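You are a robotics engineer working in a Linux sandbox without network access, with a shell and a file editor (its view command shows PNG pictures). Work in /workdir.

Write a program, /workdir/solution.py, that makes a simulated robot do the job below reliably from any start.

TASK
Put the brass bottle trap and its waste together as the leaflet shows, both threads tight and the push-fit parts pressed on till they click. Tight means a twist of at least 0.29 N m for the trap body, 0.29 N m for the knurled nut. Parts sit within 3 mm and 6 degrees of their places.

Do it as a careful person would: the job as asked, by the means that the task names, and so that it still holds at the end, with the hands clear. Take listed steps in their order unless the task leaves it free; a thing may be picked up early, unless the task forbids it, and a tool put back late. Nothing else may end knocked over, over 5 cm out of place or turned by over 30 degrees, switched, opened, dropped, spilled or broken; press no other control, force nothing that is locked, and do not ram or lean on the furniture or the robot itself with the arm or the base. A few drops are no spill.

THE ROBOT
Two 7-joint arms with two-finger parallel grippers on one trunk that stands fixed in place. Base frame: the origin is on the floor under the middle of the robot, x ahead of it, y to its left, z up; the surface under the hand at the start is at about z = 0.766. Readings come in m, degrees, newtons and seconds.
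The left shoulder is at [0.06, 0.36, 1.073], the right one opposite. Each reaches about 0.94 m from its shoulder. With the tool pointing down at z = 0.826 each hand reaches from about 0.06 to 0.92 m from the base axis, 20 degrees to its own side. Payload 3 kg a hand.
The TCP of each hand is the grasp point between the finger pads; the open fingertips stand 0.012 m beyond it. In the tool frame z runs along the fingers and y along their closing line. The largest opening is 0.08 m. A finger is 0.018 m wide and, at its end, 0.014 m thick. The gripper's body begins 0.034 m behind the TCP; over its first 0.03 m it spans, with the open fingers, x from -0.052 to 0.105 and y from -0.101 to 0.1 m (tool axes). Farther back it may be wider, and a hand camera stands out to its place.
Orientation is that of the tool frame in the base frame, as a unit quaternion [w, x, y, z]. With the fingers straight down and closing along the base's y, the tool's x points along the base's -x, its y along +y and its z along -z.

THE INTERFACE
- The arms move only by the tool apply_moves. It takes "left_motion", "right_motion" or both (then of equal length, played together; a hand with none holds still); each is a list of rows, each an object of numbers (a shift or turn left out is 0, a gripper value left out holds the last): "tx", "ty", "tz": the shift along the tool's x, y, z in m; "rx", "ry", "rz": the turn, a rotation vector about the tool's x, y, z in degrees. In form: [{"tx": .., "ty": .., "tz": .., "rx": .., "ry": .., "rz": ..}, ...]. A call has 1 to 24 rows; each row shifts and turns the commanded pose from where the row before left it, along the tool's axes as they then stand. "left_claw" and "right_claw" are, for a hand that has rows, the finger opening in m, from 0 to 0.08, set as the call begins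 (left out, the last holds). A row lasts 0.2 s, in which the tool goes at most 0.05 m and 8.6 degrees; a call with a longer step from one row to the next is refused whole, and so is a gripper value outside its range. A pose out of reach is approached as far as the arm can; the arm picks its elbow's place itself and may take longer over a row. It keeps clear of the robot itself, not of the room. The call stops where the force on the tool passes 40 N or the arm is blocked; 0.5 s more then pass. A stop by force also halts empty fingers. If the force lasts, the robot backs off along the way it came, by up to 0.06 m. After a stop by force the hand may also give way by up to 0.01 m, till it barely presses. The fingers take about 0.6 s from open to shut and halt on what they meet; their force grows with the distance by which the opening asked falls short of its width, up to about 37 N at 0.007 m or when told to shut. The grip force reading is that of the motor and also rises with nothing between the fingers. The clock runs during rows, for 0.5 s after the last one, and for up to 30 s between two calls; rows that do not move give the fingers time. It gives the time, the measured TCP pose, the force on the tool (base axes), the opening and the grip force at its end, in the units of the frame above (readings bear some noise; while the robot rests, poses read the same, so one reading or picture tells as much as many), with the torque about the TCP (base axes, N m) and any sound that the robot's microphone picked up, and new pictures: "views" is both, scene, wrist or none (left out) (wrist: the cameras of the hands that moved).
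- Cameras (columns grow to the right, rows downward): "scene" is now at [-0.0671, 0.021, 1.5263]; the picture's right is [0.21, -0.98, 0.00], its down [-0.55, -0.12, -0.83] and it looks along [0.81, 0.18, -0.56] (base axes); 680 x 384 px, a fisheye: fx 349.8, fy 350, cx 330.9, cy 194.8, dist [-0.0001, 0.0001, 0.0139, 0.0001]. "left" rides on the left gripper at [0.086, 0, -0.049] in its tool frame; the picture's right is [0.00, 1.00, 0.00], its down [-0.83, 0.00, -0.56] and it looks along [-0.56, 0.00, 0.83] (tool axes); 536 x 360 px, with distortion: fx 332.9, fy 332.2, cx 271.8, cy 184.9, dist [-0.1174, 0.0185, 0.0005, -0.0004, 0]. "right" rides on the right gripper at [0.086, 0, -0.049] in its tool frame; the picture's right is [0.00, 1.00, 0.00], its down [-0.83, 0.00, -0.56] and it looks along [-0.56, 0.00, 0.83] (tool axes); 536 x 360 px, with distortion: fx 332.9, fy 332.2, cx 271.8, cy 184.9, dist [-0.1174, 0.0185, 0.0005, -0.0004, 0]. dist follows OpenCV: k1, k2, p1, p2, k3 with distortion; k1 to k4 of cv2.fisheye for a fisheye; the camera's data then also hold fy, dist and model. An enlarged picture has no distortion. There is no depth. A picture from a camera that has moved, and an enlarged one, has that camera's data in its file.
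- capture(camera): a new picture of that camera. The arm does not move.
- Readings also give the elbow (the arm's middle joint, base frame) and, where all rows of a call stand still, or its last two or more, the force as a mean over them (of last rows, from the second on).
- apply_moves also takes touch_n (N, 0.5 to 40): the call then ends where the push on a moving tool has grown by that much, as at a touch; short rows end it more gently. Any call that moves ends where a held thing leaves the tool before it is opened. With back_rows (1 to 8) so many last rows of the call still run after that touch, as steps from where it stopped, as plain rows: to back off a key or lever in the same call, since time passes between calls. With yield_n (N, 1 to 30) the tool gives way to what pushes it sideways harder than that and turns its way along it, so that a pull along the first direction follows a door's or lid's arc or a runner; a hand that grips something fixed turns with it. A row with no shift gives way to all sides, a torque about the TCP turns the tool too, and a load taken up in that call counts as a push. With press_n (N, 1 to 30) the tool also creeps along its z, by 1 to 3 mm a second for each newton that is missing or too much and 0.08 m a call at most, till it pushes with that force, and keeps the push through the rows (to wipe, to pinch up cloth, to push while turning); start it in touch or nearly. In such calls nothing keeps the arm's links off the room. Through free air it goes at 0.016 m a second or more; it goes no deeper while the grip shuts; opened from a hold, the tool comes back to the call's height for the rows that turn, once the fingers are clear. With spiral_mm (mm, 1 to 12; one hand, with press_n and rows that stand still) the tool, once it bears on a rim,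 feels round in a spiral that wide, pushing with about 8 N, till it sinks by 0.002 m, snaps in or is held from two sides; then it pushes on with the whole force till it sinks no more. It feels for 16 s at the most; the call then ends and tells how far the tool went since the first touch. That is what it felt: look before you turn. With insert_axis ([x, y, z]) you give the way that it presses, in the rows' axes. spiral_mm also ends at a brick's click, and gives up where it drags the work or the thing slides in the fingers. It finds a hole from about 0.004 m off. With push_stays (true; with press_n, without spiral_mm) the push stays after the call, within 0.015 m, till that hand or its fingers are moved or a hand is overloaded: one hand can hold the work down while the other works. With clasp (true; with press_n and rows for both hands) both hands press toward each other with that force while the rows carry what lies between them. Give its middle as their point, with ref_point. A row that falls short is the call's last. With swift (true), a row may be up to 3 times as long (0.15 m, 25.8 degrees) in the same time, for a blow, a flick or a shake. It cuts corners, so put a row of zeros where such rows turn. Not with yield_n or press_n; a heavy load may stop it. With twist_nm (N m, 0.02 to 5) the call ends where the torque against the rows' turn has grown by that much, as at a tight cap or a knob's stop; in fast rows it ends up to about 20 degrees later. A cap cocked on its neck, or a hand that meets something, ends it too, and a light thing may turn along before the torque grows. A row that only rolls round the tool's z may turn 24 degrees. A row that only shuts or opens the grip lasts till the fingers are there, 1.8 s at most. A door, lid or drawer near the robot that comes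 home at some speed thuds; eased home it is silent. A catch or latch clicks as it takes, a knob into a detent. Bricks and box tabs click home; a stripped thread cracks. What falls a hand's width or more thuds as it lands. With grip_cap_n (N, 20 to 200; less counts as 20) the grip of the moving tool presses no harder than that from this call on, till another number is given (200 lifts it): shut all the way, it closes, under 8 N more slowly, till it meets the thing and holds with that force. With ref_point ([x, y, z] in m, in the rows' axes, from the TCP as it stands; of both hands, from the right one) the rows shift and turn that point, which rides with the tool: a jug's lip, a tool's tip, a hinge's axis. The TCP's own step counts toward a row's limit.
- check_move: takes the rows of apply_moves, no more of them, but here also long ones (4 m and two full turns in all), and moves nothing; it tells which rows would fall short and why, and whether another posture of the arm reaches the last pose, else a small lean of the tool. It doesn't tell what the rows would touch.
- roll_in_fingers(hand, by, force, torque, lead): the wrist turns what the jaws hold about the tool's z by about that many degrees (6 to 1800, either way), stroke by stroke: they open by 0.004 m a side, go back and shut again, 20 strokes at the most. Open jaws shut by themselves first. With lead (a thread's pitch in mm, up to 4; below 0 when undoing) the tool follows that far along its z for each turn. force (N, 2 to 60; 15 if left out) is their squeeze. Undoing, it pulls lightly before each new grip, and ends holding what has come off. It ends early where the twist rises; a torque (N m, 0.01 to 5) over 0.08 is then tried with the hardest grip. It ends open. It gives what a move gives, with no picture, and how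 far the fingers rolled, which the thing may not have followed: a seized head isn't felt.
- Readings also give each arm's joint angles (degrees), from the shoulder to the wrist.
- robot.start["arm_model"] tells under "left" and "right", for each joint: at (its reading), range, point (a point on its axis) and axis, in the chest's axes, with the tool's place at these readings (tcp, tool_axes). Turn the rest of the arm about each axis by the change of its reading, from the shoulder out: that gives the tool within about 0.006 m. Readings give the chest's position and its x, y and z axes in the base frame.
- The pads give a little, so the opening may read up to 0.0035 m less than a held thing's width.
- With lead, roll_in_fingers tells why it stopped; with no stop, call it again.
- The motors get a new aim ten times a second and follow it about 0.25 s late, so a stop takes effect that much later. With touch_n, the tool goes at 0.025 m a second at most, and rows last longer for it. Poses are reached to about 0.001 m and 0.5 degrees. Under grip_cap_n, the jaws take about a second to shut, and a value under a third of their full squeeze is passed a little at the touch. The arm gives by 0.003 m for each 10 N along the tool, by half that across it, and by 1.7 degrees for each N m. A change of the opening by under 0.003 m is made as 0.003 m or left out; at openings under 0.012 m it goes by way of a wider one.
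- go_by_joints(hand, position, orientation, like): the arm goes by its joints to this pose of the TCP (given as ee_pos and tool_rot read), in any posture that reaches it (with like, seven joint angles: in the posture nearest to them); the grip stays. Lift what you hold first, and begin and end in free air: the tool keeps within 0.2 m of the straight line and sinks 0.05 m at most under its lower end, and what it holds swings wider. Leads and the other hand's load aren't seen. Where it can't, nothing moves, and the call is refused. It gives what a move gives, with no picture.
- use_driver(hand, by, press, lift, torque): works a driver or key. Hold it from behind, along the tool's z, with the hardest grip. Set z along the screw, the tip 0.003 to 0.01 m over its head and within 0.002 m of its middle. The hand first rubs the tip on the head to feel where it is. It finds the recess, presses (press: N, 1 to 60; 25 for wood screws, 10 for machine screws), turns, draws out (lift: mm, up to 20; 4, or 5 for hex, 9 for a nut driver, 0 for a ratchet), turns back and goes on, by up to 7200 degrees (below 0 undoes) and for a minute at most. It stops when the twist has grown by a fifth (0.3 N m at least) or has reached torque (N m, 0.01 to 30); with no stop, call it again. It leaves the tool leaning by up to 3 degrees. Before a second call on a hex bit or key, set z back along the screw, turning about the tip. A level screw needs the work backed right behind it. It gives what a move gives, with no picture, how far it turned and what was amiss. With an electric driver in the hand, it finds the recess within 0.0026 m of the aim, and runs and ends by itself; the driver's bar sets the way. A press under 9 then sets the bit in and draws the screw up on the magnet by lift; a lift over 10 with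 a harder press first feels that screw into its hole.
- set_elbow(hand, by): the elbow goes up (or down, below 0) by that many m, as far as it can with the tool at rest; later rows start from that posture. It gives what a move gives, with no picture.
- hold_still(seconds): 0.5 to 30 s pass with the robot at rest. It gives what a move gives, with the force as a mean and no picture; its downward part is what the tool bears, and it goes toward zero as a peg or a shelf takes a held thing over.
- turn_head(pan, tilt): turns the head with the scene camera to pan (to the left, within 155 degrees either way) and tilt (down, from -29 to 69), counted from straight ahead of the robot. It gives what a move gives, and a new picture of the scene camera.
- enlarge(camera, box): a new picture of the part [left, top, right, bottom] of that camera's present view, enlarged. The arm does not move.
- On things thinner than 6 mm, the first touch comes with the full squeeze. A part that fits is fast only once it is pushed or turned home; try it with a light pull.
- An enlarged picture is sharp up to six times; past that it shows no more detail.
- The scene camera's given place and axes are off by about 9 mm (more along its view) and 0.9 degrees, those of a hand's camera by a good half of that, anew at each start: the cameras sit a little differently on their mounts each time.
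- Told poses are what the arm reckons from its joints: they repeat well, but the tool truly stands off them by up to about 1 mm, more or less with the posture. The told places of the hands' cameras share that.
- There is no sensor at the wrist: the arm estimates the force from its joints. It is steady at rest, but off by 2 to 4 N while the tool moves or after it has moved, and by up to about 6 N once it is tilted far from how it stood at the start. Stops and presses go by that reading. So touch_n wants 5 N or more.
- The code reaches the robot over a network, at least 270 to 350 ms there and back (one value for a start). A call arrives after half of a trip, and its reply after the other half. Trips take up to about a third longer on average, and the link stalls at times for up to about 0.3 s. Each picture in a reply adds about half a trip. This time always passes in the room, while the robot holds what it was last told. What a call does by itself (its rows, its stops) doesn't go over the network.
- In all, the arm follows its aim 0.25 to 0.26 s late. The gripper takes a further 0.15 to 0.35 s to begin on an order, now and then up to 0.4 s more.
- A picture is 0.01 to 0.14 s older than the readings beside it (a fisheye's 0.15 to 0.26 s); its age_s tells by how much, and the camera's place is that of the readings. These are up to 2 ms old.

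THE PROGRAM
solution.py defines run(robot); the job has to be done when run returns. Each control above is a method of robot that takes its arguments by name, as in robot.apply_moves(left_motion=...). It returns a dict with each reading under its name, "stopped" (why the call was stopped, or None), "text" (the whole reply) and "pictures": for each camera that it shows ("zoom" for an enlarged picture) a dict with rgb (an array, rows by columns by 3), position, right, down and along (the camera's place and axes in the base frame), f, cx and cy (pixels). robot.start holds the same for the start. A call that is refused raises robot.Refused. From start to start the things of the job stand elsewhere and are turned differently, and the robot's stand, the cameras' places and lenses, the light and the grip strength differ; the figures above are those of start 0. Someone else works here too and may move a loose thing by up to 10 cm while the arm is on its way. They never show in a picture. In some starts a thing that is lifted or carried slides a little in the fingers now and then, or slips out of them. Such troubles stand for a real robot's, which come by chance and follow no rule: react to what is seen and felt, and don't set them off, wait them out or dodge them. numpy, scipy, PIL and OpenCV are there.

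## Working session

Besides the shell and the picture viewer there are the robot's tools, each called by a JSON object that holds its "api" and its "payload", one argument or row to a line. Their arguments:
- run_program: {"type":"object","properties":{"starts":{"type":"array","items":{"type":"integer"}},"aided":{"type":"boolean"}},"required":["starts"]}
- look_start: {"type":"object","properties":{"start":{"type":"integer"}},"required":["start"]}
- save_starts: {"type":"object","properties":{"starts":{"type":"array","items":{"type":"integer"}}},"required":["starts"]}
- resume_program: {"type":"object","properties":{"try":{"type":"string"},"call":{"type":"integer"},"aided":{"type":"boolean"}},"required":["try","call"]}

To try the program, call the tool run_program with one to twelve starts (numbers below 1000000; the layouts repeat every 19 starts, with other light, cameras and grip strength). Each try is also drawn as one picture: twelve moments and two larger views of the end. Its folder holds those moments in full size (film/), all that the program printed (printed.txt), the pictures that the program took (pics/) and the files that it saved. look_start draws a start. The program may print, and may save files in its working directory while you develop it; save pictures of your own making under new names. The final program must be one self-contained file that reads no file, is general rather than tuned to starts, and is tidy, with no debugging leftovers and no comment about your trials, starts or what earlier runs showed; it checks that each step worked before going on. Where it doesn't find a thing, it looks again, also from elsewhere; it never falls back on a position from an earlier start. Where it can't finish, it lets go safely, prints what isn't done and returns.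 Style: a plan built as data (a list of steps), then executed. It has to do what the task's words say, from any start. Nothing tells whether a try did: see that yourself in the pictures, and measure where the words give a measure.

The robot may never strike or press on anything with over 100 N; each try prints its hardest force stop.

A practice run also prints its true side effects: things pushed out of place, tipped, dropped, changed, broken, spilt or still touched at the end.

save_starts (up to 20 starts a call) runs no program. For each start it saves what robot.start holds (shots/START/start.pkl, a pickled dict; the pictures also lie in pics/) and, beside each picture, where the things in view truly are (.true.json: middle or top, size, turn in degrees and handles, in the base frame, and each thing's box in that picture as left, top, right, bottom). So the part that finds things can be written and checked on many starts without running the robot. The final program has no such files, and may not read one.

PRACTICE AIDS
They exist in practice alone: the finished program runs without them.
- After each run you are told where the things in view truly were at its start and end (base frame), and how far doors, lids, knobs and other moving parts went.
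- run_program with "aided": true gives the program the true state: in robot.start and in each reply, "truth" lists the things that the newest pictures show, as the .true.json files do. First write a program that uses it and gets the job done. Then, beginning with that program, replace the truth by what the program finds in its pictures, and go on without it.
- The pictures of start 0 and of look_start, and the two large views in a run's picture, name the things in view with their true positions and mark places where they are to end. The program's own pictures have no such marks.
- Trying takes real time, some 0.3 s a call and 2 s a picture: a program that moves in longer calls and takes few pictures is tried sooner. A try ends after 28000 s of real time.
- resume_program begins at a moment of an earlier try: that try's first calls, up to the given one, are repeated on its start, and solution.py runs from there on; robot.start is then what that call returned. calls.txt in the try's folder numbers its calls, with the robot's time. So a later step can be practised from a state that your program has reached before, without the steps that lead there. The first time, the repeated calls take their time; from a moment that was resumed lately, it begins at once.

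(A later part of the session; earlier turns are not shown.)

{"api": "run_program", "payload": {
  "starts": [114,115,116,118,119,120,121,122,124,125,127,129],
  "aided": true
}}

```text
start 114: the simulator could not run this start; take another

start 115: the simulator could not run this start; take another

start 116: the program ran to its end; ended at 1161 s after 372 calls; force stops 0; side effects: none; picture: runs/022_start116/film.png
truly, at the start (base frame, m): black seal middle [0.528, 0.26, 0.785], turned -90.0 degrees; inlet tube middle [0.428, 0.088, 0.782], turned -89.0 degrees; blue washer middle [0.605, 0.27, 0.786], turned -90.0 degrees; white seal middle [0.533, -0.09, 0.786], turned -90.0 degrees; hair catcher middle [0.618, 0.01, 0.793], turned -90.0 degrees; trap body middle [0.683, 0.274, 0.808], turned -90.0 degrees; knurled nut middle [0.62, -0.065, 0.784], turned -90.0 degrees; waste body middle [0.533, 0.0, 0.8], turned -90.0 degrees; waste flange middle [0.533, -0.18, 0.784], turned -90.0 degrees; waste dome middle [0.62, -0.155, 0.783], turned -90.0 degrees; bottle trap leaflet middle [0.735, -0.035, 0.923], turned -90.0 degrees; lid middle [0.6, 0.46, 0.814], turned -90.0 degrees; wad of toilet paper middle [0.53, 0.388, 0.783], turned 8.0 degrees; wad of toilet paper middle [0.624, 0.378, 0.785], turned 121.0 degrees; face cream jar middle [0.6, 0.46, 0.791], turned -90.0 degrees; toothbrush middle [0.52, 0.53, 0.774], turned 92.0 degrees
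truly, at the end (base frame, m): black seal middle [0.553, 0.121, 0.829], turned -89.0 degrees; inlet tube middle [0.427, 0.088, 0.782], turned -90.0 degrees; blue washer middle [0.604, 0.269, 0.786], turned -90.0 degrees; white seal middle [0.533, -0.091, 0.786], turned -90.0 degrees; hair catcher middle [0.618, 0.009, 0.793], turned -90.0 degrees; trap body middle [0.579, 0.14, 0.879], turned 104.0 degrees; knurled nut middle [0.62, -0.066, 0.784], turned -90.0 degrees; waste body middle [0.533, -0.001, 0.8], turned -90.0 degrees; waste flange middle [0.533, -0.181, 0.784], turned -90.0 degrees; waste dome middle [0.62, -0.156, 0.783], turned -90.0 degrees; wad of toilet paper middle [0.53, 0.388, 0.783], turned 8.0 degrees; toothbrush middle [0.52, 0.53, 0.774], turned 92.0 degrees; lid middle [0.6, 0.46, 0.814], turned -90.0 degrees; face cream jar middle [0.6, 0.46, 0.791], turned -90.0 degrees; wad of toilet paper middle [0.624, 0.378, 0.785], turned 121.0 degrees
truly, parts that move: spray bottle trigger turns from 0 (shut) to 20 (open) degrees: -0 at the start, -0 to -0 on the way, -0 at the end
Trying to put the black seal on the bottle: it is not seen on the trap
Trying to put the black seal on the bottle: it is nowhere to be seen
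Trying to screw the trap body tight: the twist is only 0.15 N m
Trying to screw the trap body tight: it is not screwed home
Trying to screw the trap body tight: it is not screwed home
Trying to screw the trap body tight: it is not screwed home
Trying to screw the trap body tight: it is not screwed home
Not done: screw the trap body tight; put the inlet tube on the trap body; put the blue washer on the inlet tube; put the knurled nut on the inlet tube; screw the knurled nut tight; put the waste body on the inlet tube till it clicks; put the white seal on the waste body; put the flange on the waste body till it clicks; put the hair catcher on the flange; put the dome on the hair catcher till it clicks

start 118: the program did not end by itself; ended at 84 s after 32 calls; force stops 0; side effects: none; picture: runs/022_start118/film.png
truly, at the start (base frame, m): black seal middle [0.528, 0.21, 0.785], turned -90.0 degrees; inlet tube middle [0.758, 0.185, 0.83], turned -90.0 degrees; blue washer middle [0.605, 0.22, 0.786], turned -90.0 degrees; white seal middle [0.533, -0.14, 0.786], turned -90.0 degrees; hair catcher middle [0.618, -0.04, 0.793], turned -90.0 degrees; trap body middle [0.683, 0.224, 0.808], turned -90.0 degrees; knurled nut middle [0.62, -0.115, 0.784], turned -90.0 degrees; waste body middle [0.533, -0.05, 0.8], turned -90.0 degrees; waste flange middle [0.533, -0.23, 0.784], turned -90.0 degrees; waste dome middle [0.62, -0.205, 0.783], turned -90.0 degrees; bottle trap leaflet middle [0.735, -0.085, 0.923], turned -90.0 degrees; wad of toilet paper middle [0.53, 0.338, 0.783], turned 8.0 degrees; lid middle [0.6, 0.41, 0.814], turned -90.0 degrees; wad of toilet paper middle [0.624, 0.328, 0.785], turned 121.0 degrees; trap bottle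 middle [0.583, 0.075, 0.816], turned -90.0 degrees; face cream jar middle [0.6, 0.41, 0.791], turned -90.0 degrees
truly, at the end (base frame, m): black seal middle [0.528, 0.21, 0.785], turned -90.0 degrees; inlet tube middle [0.758, 0.185, 0.83], turned -90.0 degrees; blue washer middle [0.605, 0.22, 0.786], turned -90.0 degrees; white seal middle [0.533, -0.14, 0.786], turned -90.0 degrees; hair catcher middle [0.618, -0.04, 0.793], turned -90.0 degrees; trap body middle [0.683, 0.224, 0.808], turned -90.0 degrees; knurled nut middle [0.62, -0.115, 0.784], turned -90.0 degrees; waste body middle [0.533, -0.05, 0.8], turned -90.0 degrees; waste flange middle [0.533, -0.23, 0.784], turned -90.0 degrees; waste dome middle [0.62, -0.205, 0.783], turned -90.0 degrees; wad of toilet paper middle [0.53, 0.338, 0.783], turned 8.0 degrees; toothbrush middle [0.52, 0.48, 0.774], turned 92.0 degrees; lid middle [0.6, 0.41, 0.814], turned -90.0 degrees; face cream jar middle [0.6, 0.41, 0.791], turned -90.0 degrees; wad of toilet paper middle [0.624, 0.328, 0.785], turned 121.0 degrees; nail brush middle [0.62, 0.56, 0.783], turned -100.0 degrees

start 119: the program did not end by itself; ended at 87 s after 32 calls; force stops 0; side effects: none; picture: runs/022_start119/film.png
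truly, at the start (base frame, m): black seal middle [0.628, 0.16, 0.785], turned -90.0 degrees; inlet tube middle [0.858, 0.135, 0.83], turned -90.0 degrees; blue washer middle [0.705, 0.17, 0.786], turned -90.0 degrees; white seal middle [0.633, -0.19, 0.786], turned -90.0 degrees; hair catcher middle [0.718, -0.09, 0.793], turned -90.0 degrees; trap body middle [0.783, 0.174, 0.808], turned -90.0 degrees; knurled nut middle [0.72, -0.165, 0.784], turned -90.0 degrees; waste body middle [0.633, -0.1, 0.8], turned -90.0 degrees; waste flange middle [0.633, -0.28, 0.784], turned -90.0 degrees; waste dome middle [0.72, -0.255, 0.783], turned -90.0 degrees; wad of toilet paper middle [0.63, 0.288, 0.783], turned 8.0 degrees; lid middle [0.7, 0.36, 0.814], turned -90.0 degrees; wad of toilet paper middle [0.724, 0.278, 0.785], turned 121.0 degrees; bottle trap leaflet middle [0.835, -0.135, 0.923], turned -90.0 degrees; trap bottle middle [0.683, 0.025, 0.816], turned -90.0 degrees; face cream jar middle [0.7, 0.36, 0.791], turned -90.0 degrees
truly, at the end (base frame, m): black seal middle [0.628, 0.16, 0.785], turned -90.0 degrees; inlet tube middle [0.858, 0.135, 0.83], turned -90.0 degrees; blue washer middle [0.705, 0.17, 0.786], turned -90.0 degrees; white seal middle [0.633, -0.19, 0.786], turned -90.0 degrees; hair catcher middle [0.718, -0.09, 0.793], turned -90.0 degrees; trap body middle [0.783, 0.174, 0.808], turned -90.0 degrees; knurled nut middle [0.72, -0.165, 0.784], turned -90.0 degrees; waste body middle [0.633, -0.1, 0.8], turned -90.0 degrees; waste flange middle [0.633, -0.28, 0.784], turned -90.0 degrees; waste dome middle [0.72, -0.255, 0.783], turned -90.0 degrees; toothbrush middle [0.62, 0.43, 0.774], turned 92.0 degrees; wad of toilet paper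 middle [0.63, 0.288, 0.783], turned 8.0 degrees

start 120: the program ran to its end; ended at 1139 s after 355 calls; force stops 0; side effects: none; picture: runs/022_start120/film.png
truly, at the start (base frame, m): black seal middle [0.628, 0.26, 0.785], turned -90.0 degrees; inlet tube middle [0.858, 0.235, 0.83], turned -90.0 degrees; blue washer middle [0.705, 0.27, 0.786], turned -90.0 degrees; white seal middle [0.633, -0.09, 0.786], turned -90.0 degrees; hair catcher middle [0.718, 0.01, 0.793], turned -90.0 degrees; trap body middle [0.783, 0.274, 0.808], turned -90.0 degrees; knurled nut middle [0.72, -0.065, 0.784], turned -90.0 degrees; waste body middle [0.633, 0.0, 0.8], turned -90.0 degrees; waste flange middle [0.633, -0.18, 0.784], turned -90.0 degrees; waste dome middle [0.72, -0.155, 0.783], turned -90.0 degrees; wad of toilet paper middle [0.63, 0.388, 0.783], turned 8.0 degrees; bottle trap leaflet middle [0.835, -0.035, 0.923], turned -90.0 degrees; lid middle [0.7, 0.46, 0.814], turned -90.0 degrees; wad of toilet paper middle [0.724, 0.378, 0.785], turned 121.0 degrees; trap bottle middle [0.683, 0.125, 0.816], turned -90.0 degrees; face cream jar middle [0.7, 0.46, 0.791], turned -90.0 degrees
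truly, at the end (base frame, m): black seal middle [0.686, 0.123, 0.843], turned -105.0 degrees; inlet tube middle [0.686, 0.124, 0.923], turned -51.0 degrees; blue washer middle [0.686, 0.124, 0.915], turned -153.0 degrees; white seal middle [0.686, 0.124, 1.009], turned -74.0 degrees; hair catcher middle [0.686, 0.123, 1.018], turned -81.0 degrees; trap body middle [0.685, 0.108, 0.879], turned -91.0 degrees; knurled nut middle [0.685, 0.124, 0.912], turned -49.0 degrees; waste body middle [0.686, 0.124, 0.987], turned -101.0 degrees; waste flange middle [0.686, 0.124, 1.009], turned -101.0 degrees; waste dome middle [0.686, 0.123, 1.035], turned -60.0 degrees; wad of toilet paper middle [0.63, 0.388, 0.783], turned 8.0 degrees; toothbrush middle [0.62, 0.53, 0.774], turned 92.0 degrees
The trap is put together.

start 121: the program ran to its end; ended at 1163 s after 382 calls; force stops 0; side effects: none; picture: runs/022_start121/film.png
truly, at the start (base frame, m): black seal middle [0.528, 0.16, 0.785], turned -90.0 degrees; inlet tube middle [0.758, 0.135, 0.83], turned -90.0 degrees; blue washer middle [0.605, 0.17, 0.786], turned -90.0 degrees; white seal middle [0.533, -0.19, 0.786], turned -90.0 degrees; hair catcher middle [0.618, -0.09, 0.793], turned -90.0 degrees; trap body middle [0.683, 0.174, 0.808], turned -90.0 degrees; knurled nut middle [0.62, -0.165, 0.784], turned -90.0 degrees; waste body middle [0.533, -0.1, 0.8], turned -90.0 degrees; waste flange middle [0.533, -0.28, 0.784], turned -90.0 degrees; waste dome middle [0.62, -0.255, 0.783], turned -90.0 degrees; bottle trap leaflet middle [0.735, -0.135, 0.923], turned -90.0 degrees; wad of toilet paper middle [0.53, 0.288, 0.783], turned 8.0 degrees; lid middle [0.6, 0.36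, 0.814], turned -90.0 degrees; wad of toilet paper middle [0.624, 0.278, 0.785], turned 121.0 degrees; face cream jar middle [0.6, 0.36, 0.791], turned -90.0 degrees; trap bottle middle [0.583, 0.025, 0.816], turned -90.0 degrees
truly, at the end (base frame, m): black seal middle [0.582, 0.025, 0.843], turned -110.0 degrees; inlet tube middle [0.583, 0.024, 0.923], turned -69.0 degrees; blue washer middle [0.583, 0.025, 0.915], turned 158.0 degrees; white seal middle [0.583, 0.024, 1.009], turned -75.0 degrees; hair catcher middle [0.583, 0.025, 1.018], turned -9.0 degrees; trap body middle [0.582, 0.009, 0.879], turned -91.0 degrees; knurled nut middle [0.583, 0.025, 0.912], turned -61.0 degrees; waste body middle [0.583, 0.024, 0.987], turned -90.0 degrees; waste flange middle [0.583, 0.024, 1.009], turned -60.0 degrees; waste dome middle [0.583, 0.025, 1.035], turned -40.0 degrees; toothbrush middle [0.52, 0.43, 0.774], turned 92.0 degrees; wad of toilet paper middle [0.53, 0.288, 0.783], turned 8.0 degrees; lid middle [0.6, 0.36, 0.814], turned -90.0 degrees; face cream jar middle [0.6, 0.36, 0.791], turned -90.0 degrees; nail brush middle [0.62, 0.51, 0.783], turned -100.0 degrees; sponge middle [0.54, 0.63, 0.782]
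Trying to screw the trap body tight: it is not screwed home
The trap is put together.

start 122: the program ran to its end; ended at 1145 s after 378 calls; force stops 1, the hardest at 40 N; side effects: none; picture: runs/022_start122/film.png
truly, at the start (base frame, m): black seal middle [0.578, 0.21, 0.785], turned -90.0 degrees; inlet tube middle [0.808, 0.185, 0.83], turned -90.0 degrees; blue washer middle [0.655, 0.22, 0.786], turned -90.0 degrees; white seal middle [0.583, -0.14, 0.786], turned -90.0 degrees; hair catcher middle [0.668, -0.04, 0.793], turned -90.0 degrees; trap body middle [0.733, 0.224, 0.808], turned -90.0 degrees; knurled nut middle [0.67, -0.115, 0.784], turned -90.0 degrees; waste body middle [0.583, -0.05, 0.8], turned -90.0 degrees; waste flange middle [0.583, -0.23, 0.784], turned -90.0 degrees; waste dome middle [0.67, -0.205, 0.783], turned -90.0 degrees; bottle trap leaflet middle [0.785, -0.085, 0.923], turned -90.0 degrees; wad of toilet paper middle [0.58, 0.338, 0.783], turned 8.0 degrees; lid middle [0.65, 0.41, 0.814], turned -90.0 degrees; bottle trap board middle [0.688, -0.005, 0.779], turned -90.0 degrees; wad of toilet paper middle [0.674, 0.328, 0.785], turned 121.0 degrees; face cream jar middle [0.65, 0.41, 0.791], turned -90.0 degrees
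truly, at the end (base frame, m): black seal middle [0.633, 0.074, 0.843], turned 151.0 degrees; inlet tube middle [0.634, 0.074, 0.923], turned -44.0 degrees; blue washer middle [0.633, 0.075, 0.915], turned 156.0 degrees; white seal middle [0.634, 0.075, 1.009], turned -104.0 degrees; hair catcher middle [0.634, 0.074, 1.018], turned -10.0 degrees; trap body middle [0.633, 0.059, 0.879], turned -91.0 degrees; knurled nut middle [0.633, 0.074, 0.912], turned -63.0 degrees; waste body middle [0.634, 0.074, 0.987], turned -89.0 degrees; waste flange middle [0.634, 0.074, 1.009], turned -70.0 degrees; waste dome middle [0.634, 0.074, 1.035], turned -50.0 degrees; toothbrush middle [0.57, 0.48, 0.774], turned 92.0 degrees; wad of toilet paper middle [0.58, 0.338, 0.783], turned 8.0 degrees; lid middle [0.65, 0.41, 0.814], turned -90.0 degrees; face cream jar middle [0.65, 0.41, 0.791], turned -90.0 degrees
Trying to put the black seal on the bottle: the left hand was stopped: stopped in row 8 (left hand): the force on the tool passed its limit at 40 N (the readings are from after the stop); the commanded pose is now the measured one
The trap is put together.

start 124: the program did not end by itself; ended at 72 s after 32 calls; force stops 0; side effects: none; picture: runs/022_start124/film.png
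truly, at the start (base frame, m): black seal middle [0.528, 0.21, 0.785], turned -90.0 degrees; inlet tube middle [0.758, 0.185, 0.83], turned -90.0 degrees; blue washer middle [0.605, 0.22, 0.786], turned -90.0 degrees; white seal middle [0.533, -0.14, 0.786], turned -90.0 degrees; hair catcher middle [0.618, -0.04, 0.793], turned -90.0 degrees; trap body middle [0.683, 0.224, 0.808], turned -90.0 degrees; knurled nut middle [0.62, -0.115, 0.784], turned -90.0 degrees; waste body middle [0.533, -0.05, 0.8], turned -90.0 degrees; waste flange middle [0.533, -0.23, 0.784], turned -90.0 degrees; waste dome middle [0.62, -0.205, 0.783], turned -90.0 degrees; lid middle [0.6, 0.41, 0.814], turned -90.0 degrees; bottle trap leaflet middle [0.735, -0.085, 0.923], turned -90.0 degrees; wad of toilet paper middle [0.53, 0.338, 0.783], turned 8.0 degrees; wad of toilet paper middle [0.624, 0.328, 0.785], turned 121.0 degrees; face cream jar middle [0.6, 0.41, 0.791], turned -90.0 degrees; trap bottle middle [0.583, 0.075, 0.816], turned -90.0 degrees
truly, at the end (base frame, m): black seal middle [0.528, 0.21, 0.785], turned -90.0 degrees; inlet tube middle [0.758, 0.185, 0.83], turned -90.0 degrees; blue washer middle [0.605, 0.22, 0.786], turned -90.0 degrees; white seal middle [0.533, -0.14, 0.786], turned -90.0 degrees; hair catcher middle [0.618, -0.04, 0.793], turned -90.0 degrees; trap body middle [0.683, 0.224, 0.808], turned -90.0 degrees; knurled nut middle [0.62, -0.115, 0.784], turned -90.0 degrees; waste body middle [0.533, -0.05, 0.8], turned -90.0 degrees; waste flange middle [0.533, -0.23, 0.784], turned -90.0 degrees; waste dome middle [0.62, -0.205, 0.783], turned -90.0 degrees; wad of toilet paper middle [0.53, 0.338, 0.783], turned 8.0 degrees; toothbrush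 middle [0.52, 0.48, 0.774], turned 92.0 degrees; lid middle [0.6, 0.41, 0.814], turned -90.0 degrees; face cream jar middle [0.6, 0.41, 0.791], turned -90.0 degrees; wad of toilet paper middle [0.624, 0.328, 0.785], turned 121.0 degrees; nail brush middle [0.62, 0.56, 0.783], turned -100.0 degrees

start 125: the simulator could not run this start; take another

start 127: the program ran to its end; ended at 1250 s after 396 calls; force stops 0; side effects: none; picture: runs/022_start127/film.png
truly, at the start (base frame, m): black seal middle [0.528, 0.16, 0.785], turned -90.0 degrees; inlet tube middle [0.758, 0.135, 0.83], turned -90.0 degrees; blue washer middle [0.605, 0.17, 0.786], turned -90.0 degrees; white seal middle [0.533, -0.19, 0.786], turned -90.0 degrees; hair catcher middle [0.618, -0.09, 0.793], turned -90.0 degrees; trap body middle [0.683, 0.174, 0.808], turned -90.0 degrees; knurled nut middle [0.62, -0.165, 0.784], turned -90.0 degrees; waste body middle [0.533, -0.1, 0.8], turned -90.0 degrees; waste flange middle [0.533, -0.28, 0.784], turned -90.0 degrees; waste dome middle [0.62, -0.255, 0.783], turned -90.0 degrees; lid middle [0.6, 0.36, 0.814], turned -90.0 degrees; wad of toilet paper middle [0.624, 0.278, 0.785], turned 121.0 degrees; face cream jar middle [0.6, 0.36, 0.791], turned -90.0 degrees; wad of toilet paper middle [0.53, 0.288, 0.783], turned 8.0 degrees; bottle trap leaflet middle [0.735, -0.135, 0.923], turned -90.0 degrees; salts scoop middle [0.715, 0.38, 0.781], turned 85.0 degrees
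truly, at the end (base frame, m): black seal middle [0.596, -0.038, 0.786], turned -180.0 degrees; inlet tube middle [0.758, 0.138, 0.83], turned -90.0 degrees; blue washer middle [0.605, 0.173, 0.786], turned -90.0 degrees; white seal middle [0.532, -0.187, 0.786], turned -90.0 degrees; hair catcher middle [0.618, -0.087, 0.793], turned -90.0 degrees; trap body middle [0.59, 0.015, 0.879], turned -60.0 degrees; knurled nut middle [0.619, -0.162, 0.784], turned -90.0 degrees; waste body middle [0.533, -0.097, 0.8], turned -90.0 degrees; waste flange middle [0.532, -0.277, 0.784], turned -90.0 degrees; waste dome middle [0.619, -0.252, 0.783], turned -90.0 degrees; toothbrush middle [0.52, 0.43, 0.774], turned 92.0 degrees; wad of toilet paper middle [0.53, 0.288, 0.783], turned 8.0 degrees; lid middle [0.6, 0.36, 0.814], turned -90.0 degrees; face cream jar middle [0.6, 0.36, 0.791], turned -90.0 degrees; nail brush middle [0.62, 0.51, 0.783], turned -100.0 degrees; sponge middle [0.54, 0.63, 0.782]
Trying to put the black seal on the bottle: it slipped out of the fingers
Trying to put the black seal on the bottle: it is nowhere to be seen
Trying to put the black seal on the bottle: it is not seen on the trap
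Trying to screw the trap body tight: the fingers do not get hold of it
Trying to screw the trap body tight: the twist is only 0.01 N m
Trying to screw the trap body tight: the twist is only 0.01 N m
Trying to screw the trap body tight: it is not screwed home
Trying to screw the trap body tight: it is not screwed home
Not done: screw the trap body tight; put the inlet tube on the trap body; put the blue washer on the inlet tube; put the knurled nut on the inlet tube; screw the knurled nut tight; put the waste body on the inlet tube till it clicks; put the white seal on the waste body; put the flange on the waste body till it clicks; put the hair catcher on the flange; put the dome on the hair catcher till it clicks

start 129: the program ran to its end; ended at 480 s after 164 calls; force stops 0; side effects: none; picture: runs/022_start129/film.png
truly, at the start (base frame, m): black seal middle [0.628, 0.21, 0.785], turned -90.0 degrees; inlet tube middle [0.858, 0.185, 0.83], turned -90.0 degrees; blue washer middle [0.705, 0.22, 0.786], turned -90.0 degrees; white seal middle [0.633, -0.14, 0.786], turned -90.0 degrees; hair catcher middle [0.718, -0.04, 0.793], turned -90.0 degrees; trap body middle [0.783, 0.224, 0.808], turned -90.0 degrees; knurled nut middle [0.72, -0.115, 0.784], turned -90.0 degrees; waste body middle [0.633, -0.05, 0.8], turned -90.0 degrees; waste flange middle [0.633, -0.23, 0.784], turned -90.0 degrees; waste dome middle [0.72, -0.205, 0.783], turned -90.0 degrees; wad of toilet paper middle [0.63, 0.338, 0.783], turned 8.0 degrees; bottle trap leaflet middle [0.835, -0.085, 0.923], turned -90.0 degrees; lid middle [0.7, 0.41, 0.814], turned -90.0 degrees; wad of toilet paper middle [0.724, 0.328, 0.785], turned 121.0 degrees;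 face cream jar middle [0.7, 0.41, 0.791], turned -90.0 degrees; toothbrush middle [0.62, 0.48, 0.774], turned 92.0 degrees
truly, at the end (base frame, m): black seal middle [0.683, 0.076, 0.843], turned -108.0 degrees; inlet tube middle [0.858, 0.186, 0.83], turned -90.0 degrees; blue washer middle [0.705, 0.221, 0.786], turned -90.0 degrees; white seal middle [0.633, -0.139, 0.786], turned -90.0 degrees; hair catcher middle [0.718, -0.039, 0.793], turned -90.0 degrees; trap body middle [0.682, 0.06, 0.879], turned -91.0 degrees; knurled nut middle [0.72, -0.114, 0.784], turned -90.0 degrees; waste body middle [0.633, -0.049, 0.8], turned -90.0 degrees; waste flange middle [0.633, -0.229, 0.784], turned -90.0 degrees; waste dome middle [0.72, -0.204, 0.783], turned -90.0 degrees; toothbrush middle [0.62, 0.48, 0.774], turned 92.0 degrees; wad of toilet paper middle [0.63, 0.338, 0.783], turned 8.0 degrees
Trying to screw the trap body tight: it is not screwed home
Trying to screw the trap body tight: it is not screwed home
Trying to screw the trap body tight: it is not screwed home
Trying to screw the trap body tight: it is not screwed home
Trying to screw the trap body tight: it is not screwed home
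Not done: screw the trap body tight; put the inlet tube on the trap body; put the blue washer on the inlet tube; put the knurled nut on the inlet tube; screw the knurled nut tight; put the waste body on the inlet tube till it clicks; put the white seal on the waste body; put the flange on the waste body till it clicks; put the hair catcher on the flange; put the dome on the hair catcher till it clicks
```

```bash
free -m; nproc; cd /workdir; ls; ls runs | tail -20; wc -l src/*.py; cat dev/sm.sh; cat dev/f.sh
```

```text
               total        used        free      shared  buff/cache   available
Mem:            3984         347        3426          13         434        3637
Swap:              0           0           0
2
__pycache__
dev
pics
runs
shots
solution.py
src
start0
survey.py
019_start0
020_start1
021_start0
021_start1
021_start12
021_start2
021_start3
021_start9
022_start114
022_start115
022_start116
022_start118
022_start119
022_start120
022_start121
022_start122
022_start124
022_start125
022_start127
022_start129
   73 src/a_head.py
  185 src/b_parts.py
  264 src/c_vision.py
  249 src/d_room.py
  140 src/e_hand.py
  267 src/f_job.py
  288 src/g_fit.py
  103 src/h_screw.py
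   94 src/i_plan.py
 1663 total
#!/bin/bash
# sm.sh RUN [from to] : one-line summary of events per step
awk -v a=${2:-0} -v b=${3:-9999} '$1>=a && $1<=b' /workdir/runs/$1/log.txt | python3 -c "
import sys,re
for l in sys.stdin:
    n=l.split()[0] if l.strip() else ''
    if '=====' in l: m=re.search(r'(\d+) ===== (\d+) (.*) cpu (\d+)',l);print('\n[%s t%s c%s] %s:'%(n,m[1],m[4],' '.join(m[3].split()[2:4])),end=' ')
    elif 'EXAMINE' in l: s=re.findall(r' (\d\.\d\d)',l.split('mid')[0].split('None')[0]);print('E'+max(s,default='')[1:]+('!None' if 'None' in l else ''),end=' ')
    elif 'LINEUP' in l: m=re.search(r'change \[([^\]]*)\].*\] \[([^\]]*)\] mid',l);d=max(abs(float(x)) for x in m[1].split());r=max(abs(float(x)) for x in m[2].split());s=re.findall(r' (\d\.\d\d)',l.split('in-hand')[0]);print('LU%s(%.1f,%.0fd)'%(max(s)[1:],d,r),end=' ')
    elif 'LOCATE' in l: m=re.search(r' (-?\d\.\d\d) kit.*moved \[([^\]]*)\]',l);print('L%s(%.1f)'%(m[1][1:],max(abs(float(x)) for x in m[2].split())),end=' ')
    elif 'INSPECT' in l: m=re.search(r'lean ([\d.]+).*height ([\d.]+)',l);s=re.findall(r' (\d\.\d\d)',l.split('mid')[0].split('None')[0]);print('I%s'%max(s,default='')[1:]+('(l%s,h%s)'%(m[1],m[2]) if m else '!None'),end=' ')
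    elif 'TWIST' in l: m=re.search(r'TWIST (\S+) turned (\d+)',l);print('T%s@%s'%(m[1],m[2]),end=' ')
    elif 'PRESSED' in l: print('PRESS',l.split()[-1],end=' ')
    elif 'PRINT' in l: print('<<%s %s>>'%(n,l.split('PRINT')[1].strip().split(': ')[-1][:70]),end=' ')
    elif 'REFUSED' in l: print('<<%s %s>>'%(n,l.split('REFUSED')[1][:90].strip()),end=' ')
    elif 'SURVEY' in l and 'None' in l: print('nosurvey:'+l.split('SURVEY')[1].split('None')[0].strip(),end=' ')
    elif 'Error' in l: print(l.strip(),end=' ')
    elif 'END' in l: print(l.strip())
    if re.search(r'^ *\d+ +\d+ +(apply|go_by)',l):
        if 'spiral' in l: print('SPIRAL',end=' ')
        for h in re.findall(r'heard: ([^\x27]*)',l): print('('+h+')',end=' ')
        if 'leant' in l or 'blocked' in l: print('!!%s CONTACT'%n,end=' ')
"
#!/bin/bash
# f.sh run from to [width]: compact log without joints
awk -v a=$2 -v b=$3 '$1>=a && $1<=b' /workdir/runs/$1/log.txt | sed -e "s/  */ /g" -e "s/stopped in row [0-9]* ([a-z]* hand): the //" -e "s/force on the tool changed by as much[^[]*/TOUCH /" -e "s/'//g" -e 's/\[ /[/g' -e 's/, / /g' -e 's/ M \[[^]]*\]//' -e 's/q \[[^]]*\]//' -e 's/grip_cap_n/cap/' -e 's/ apply / /' -e 's/^ //' | cut -c1-${4:-200}
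```

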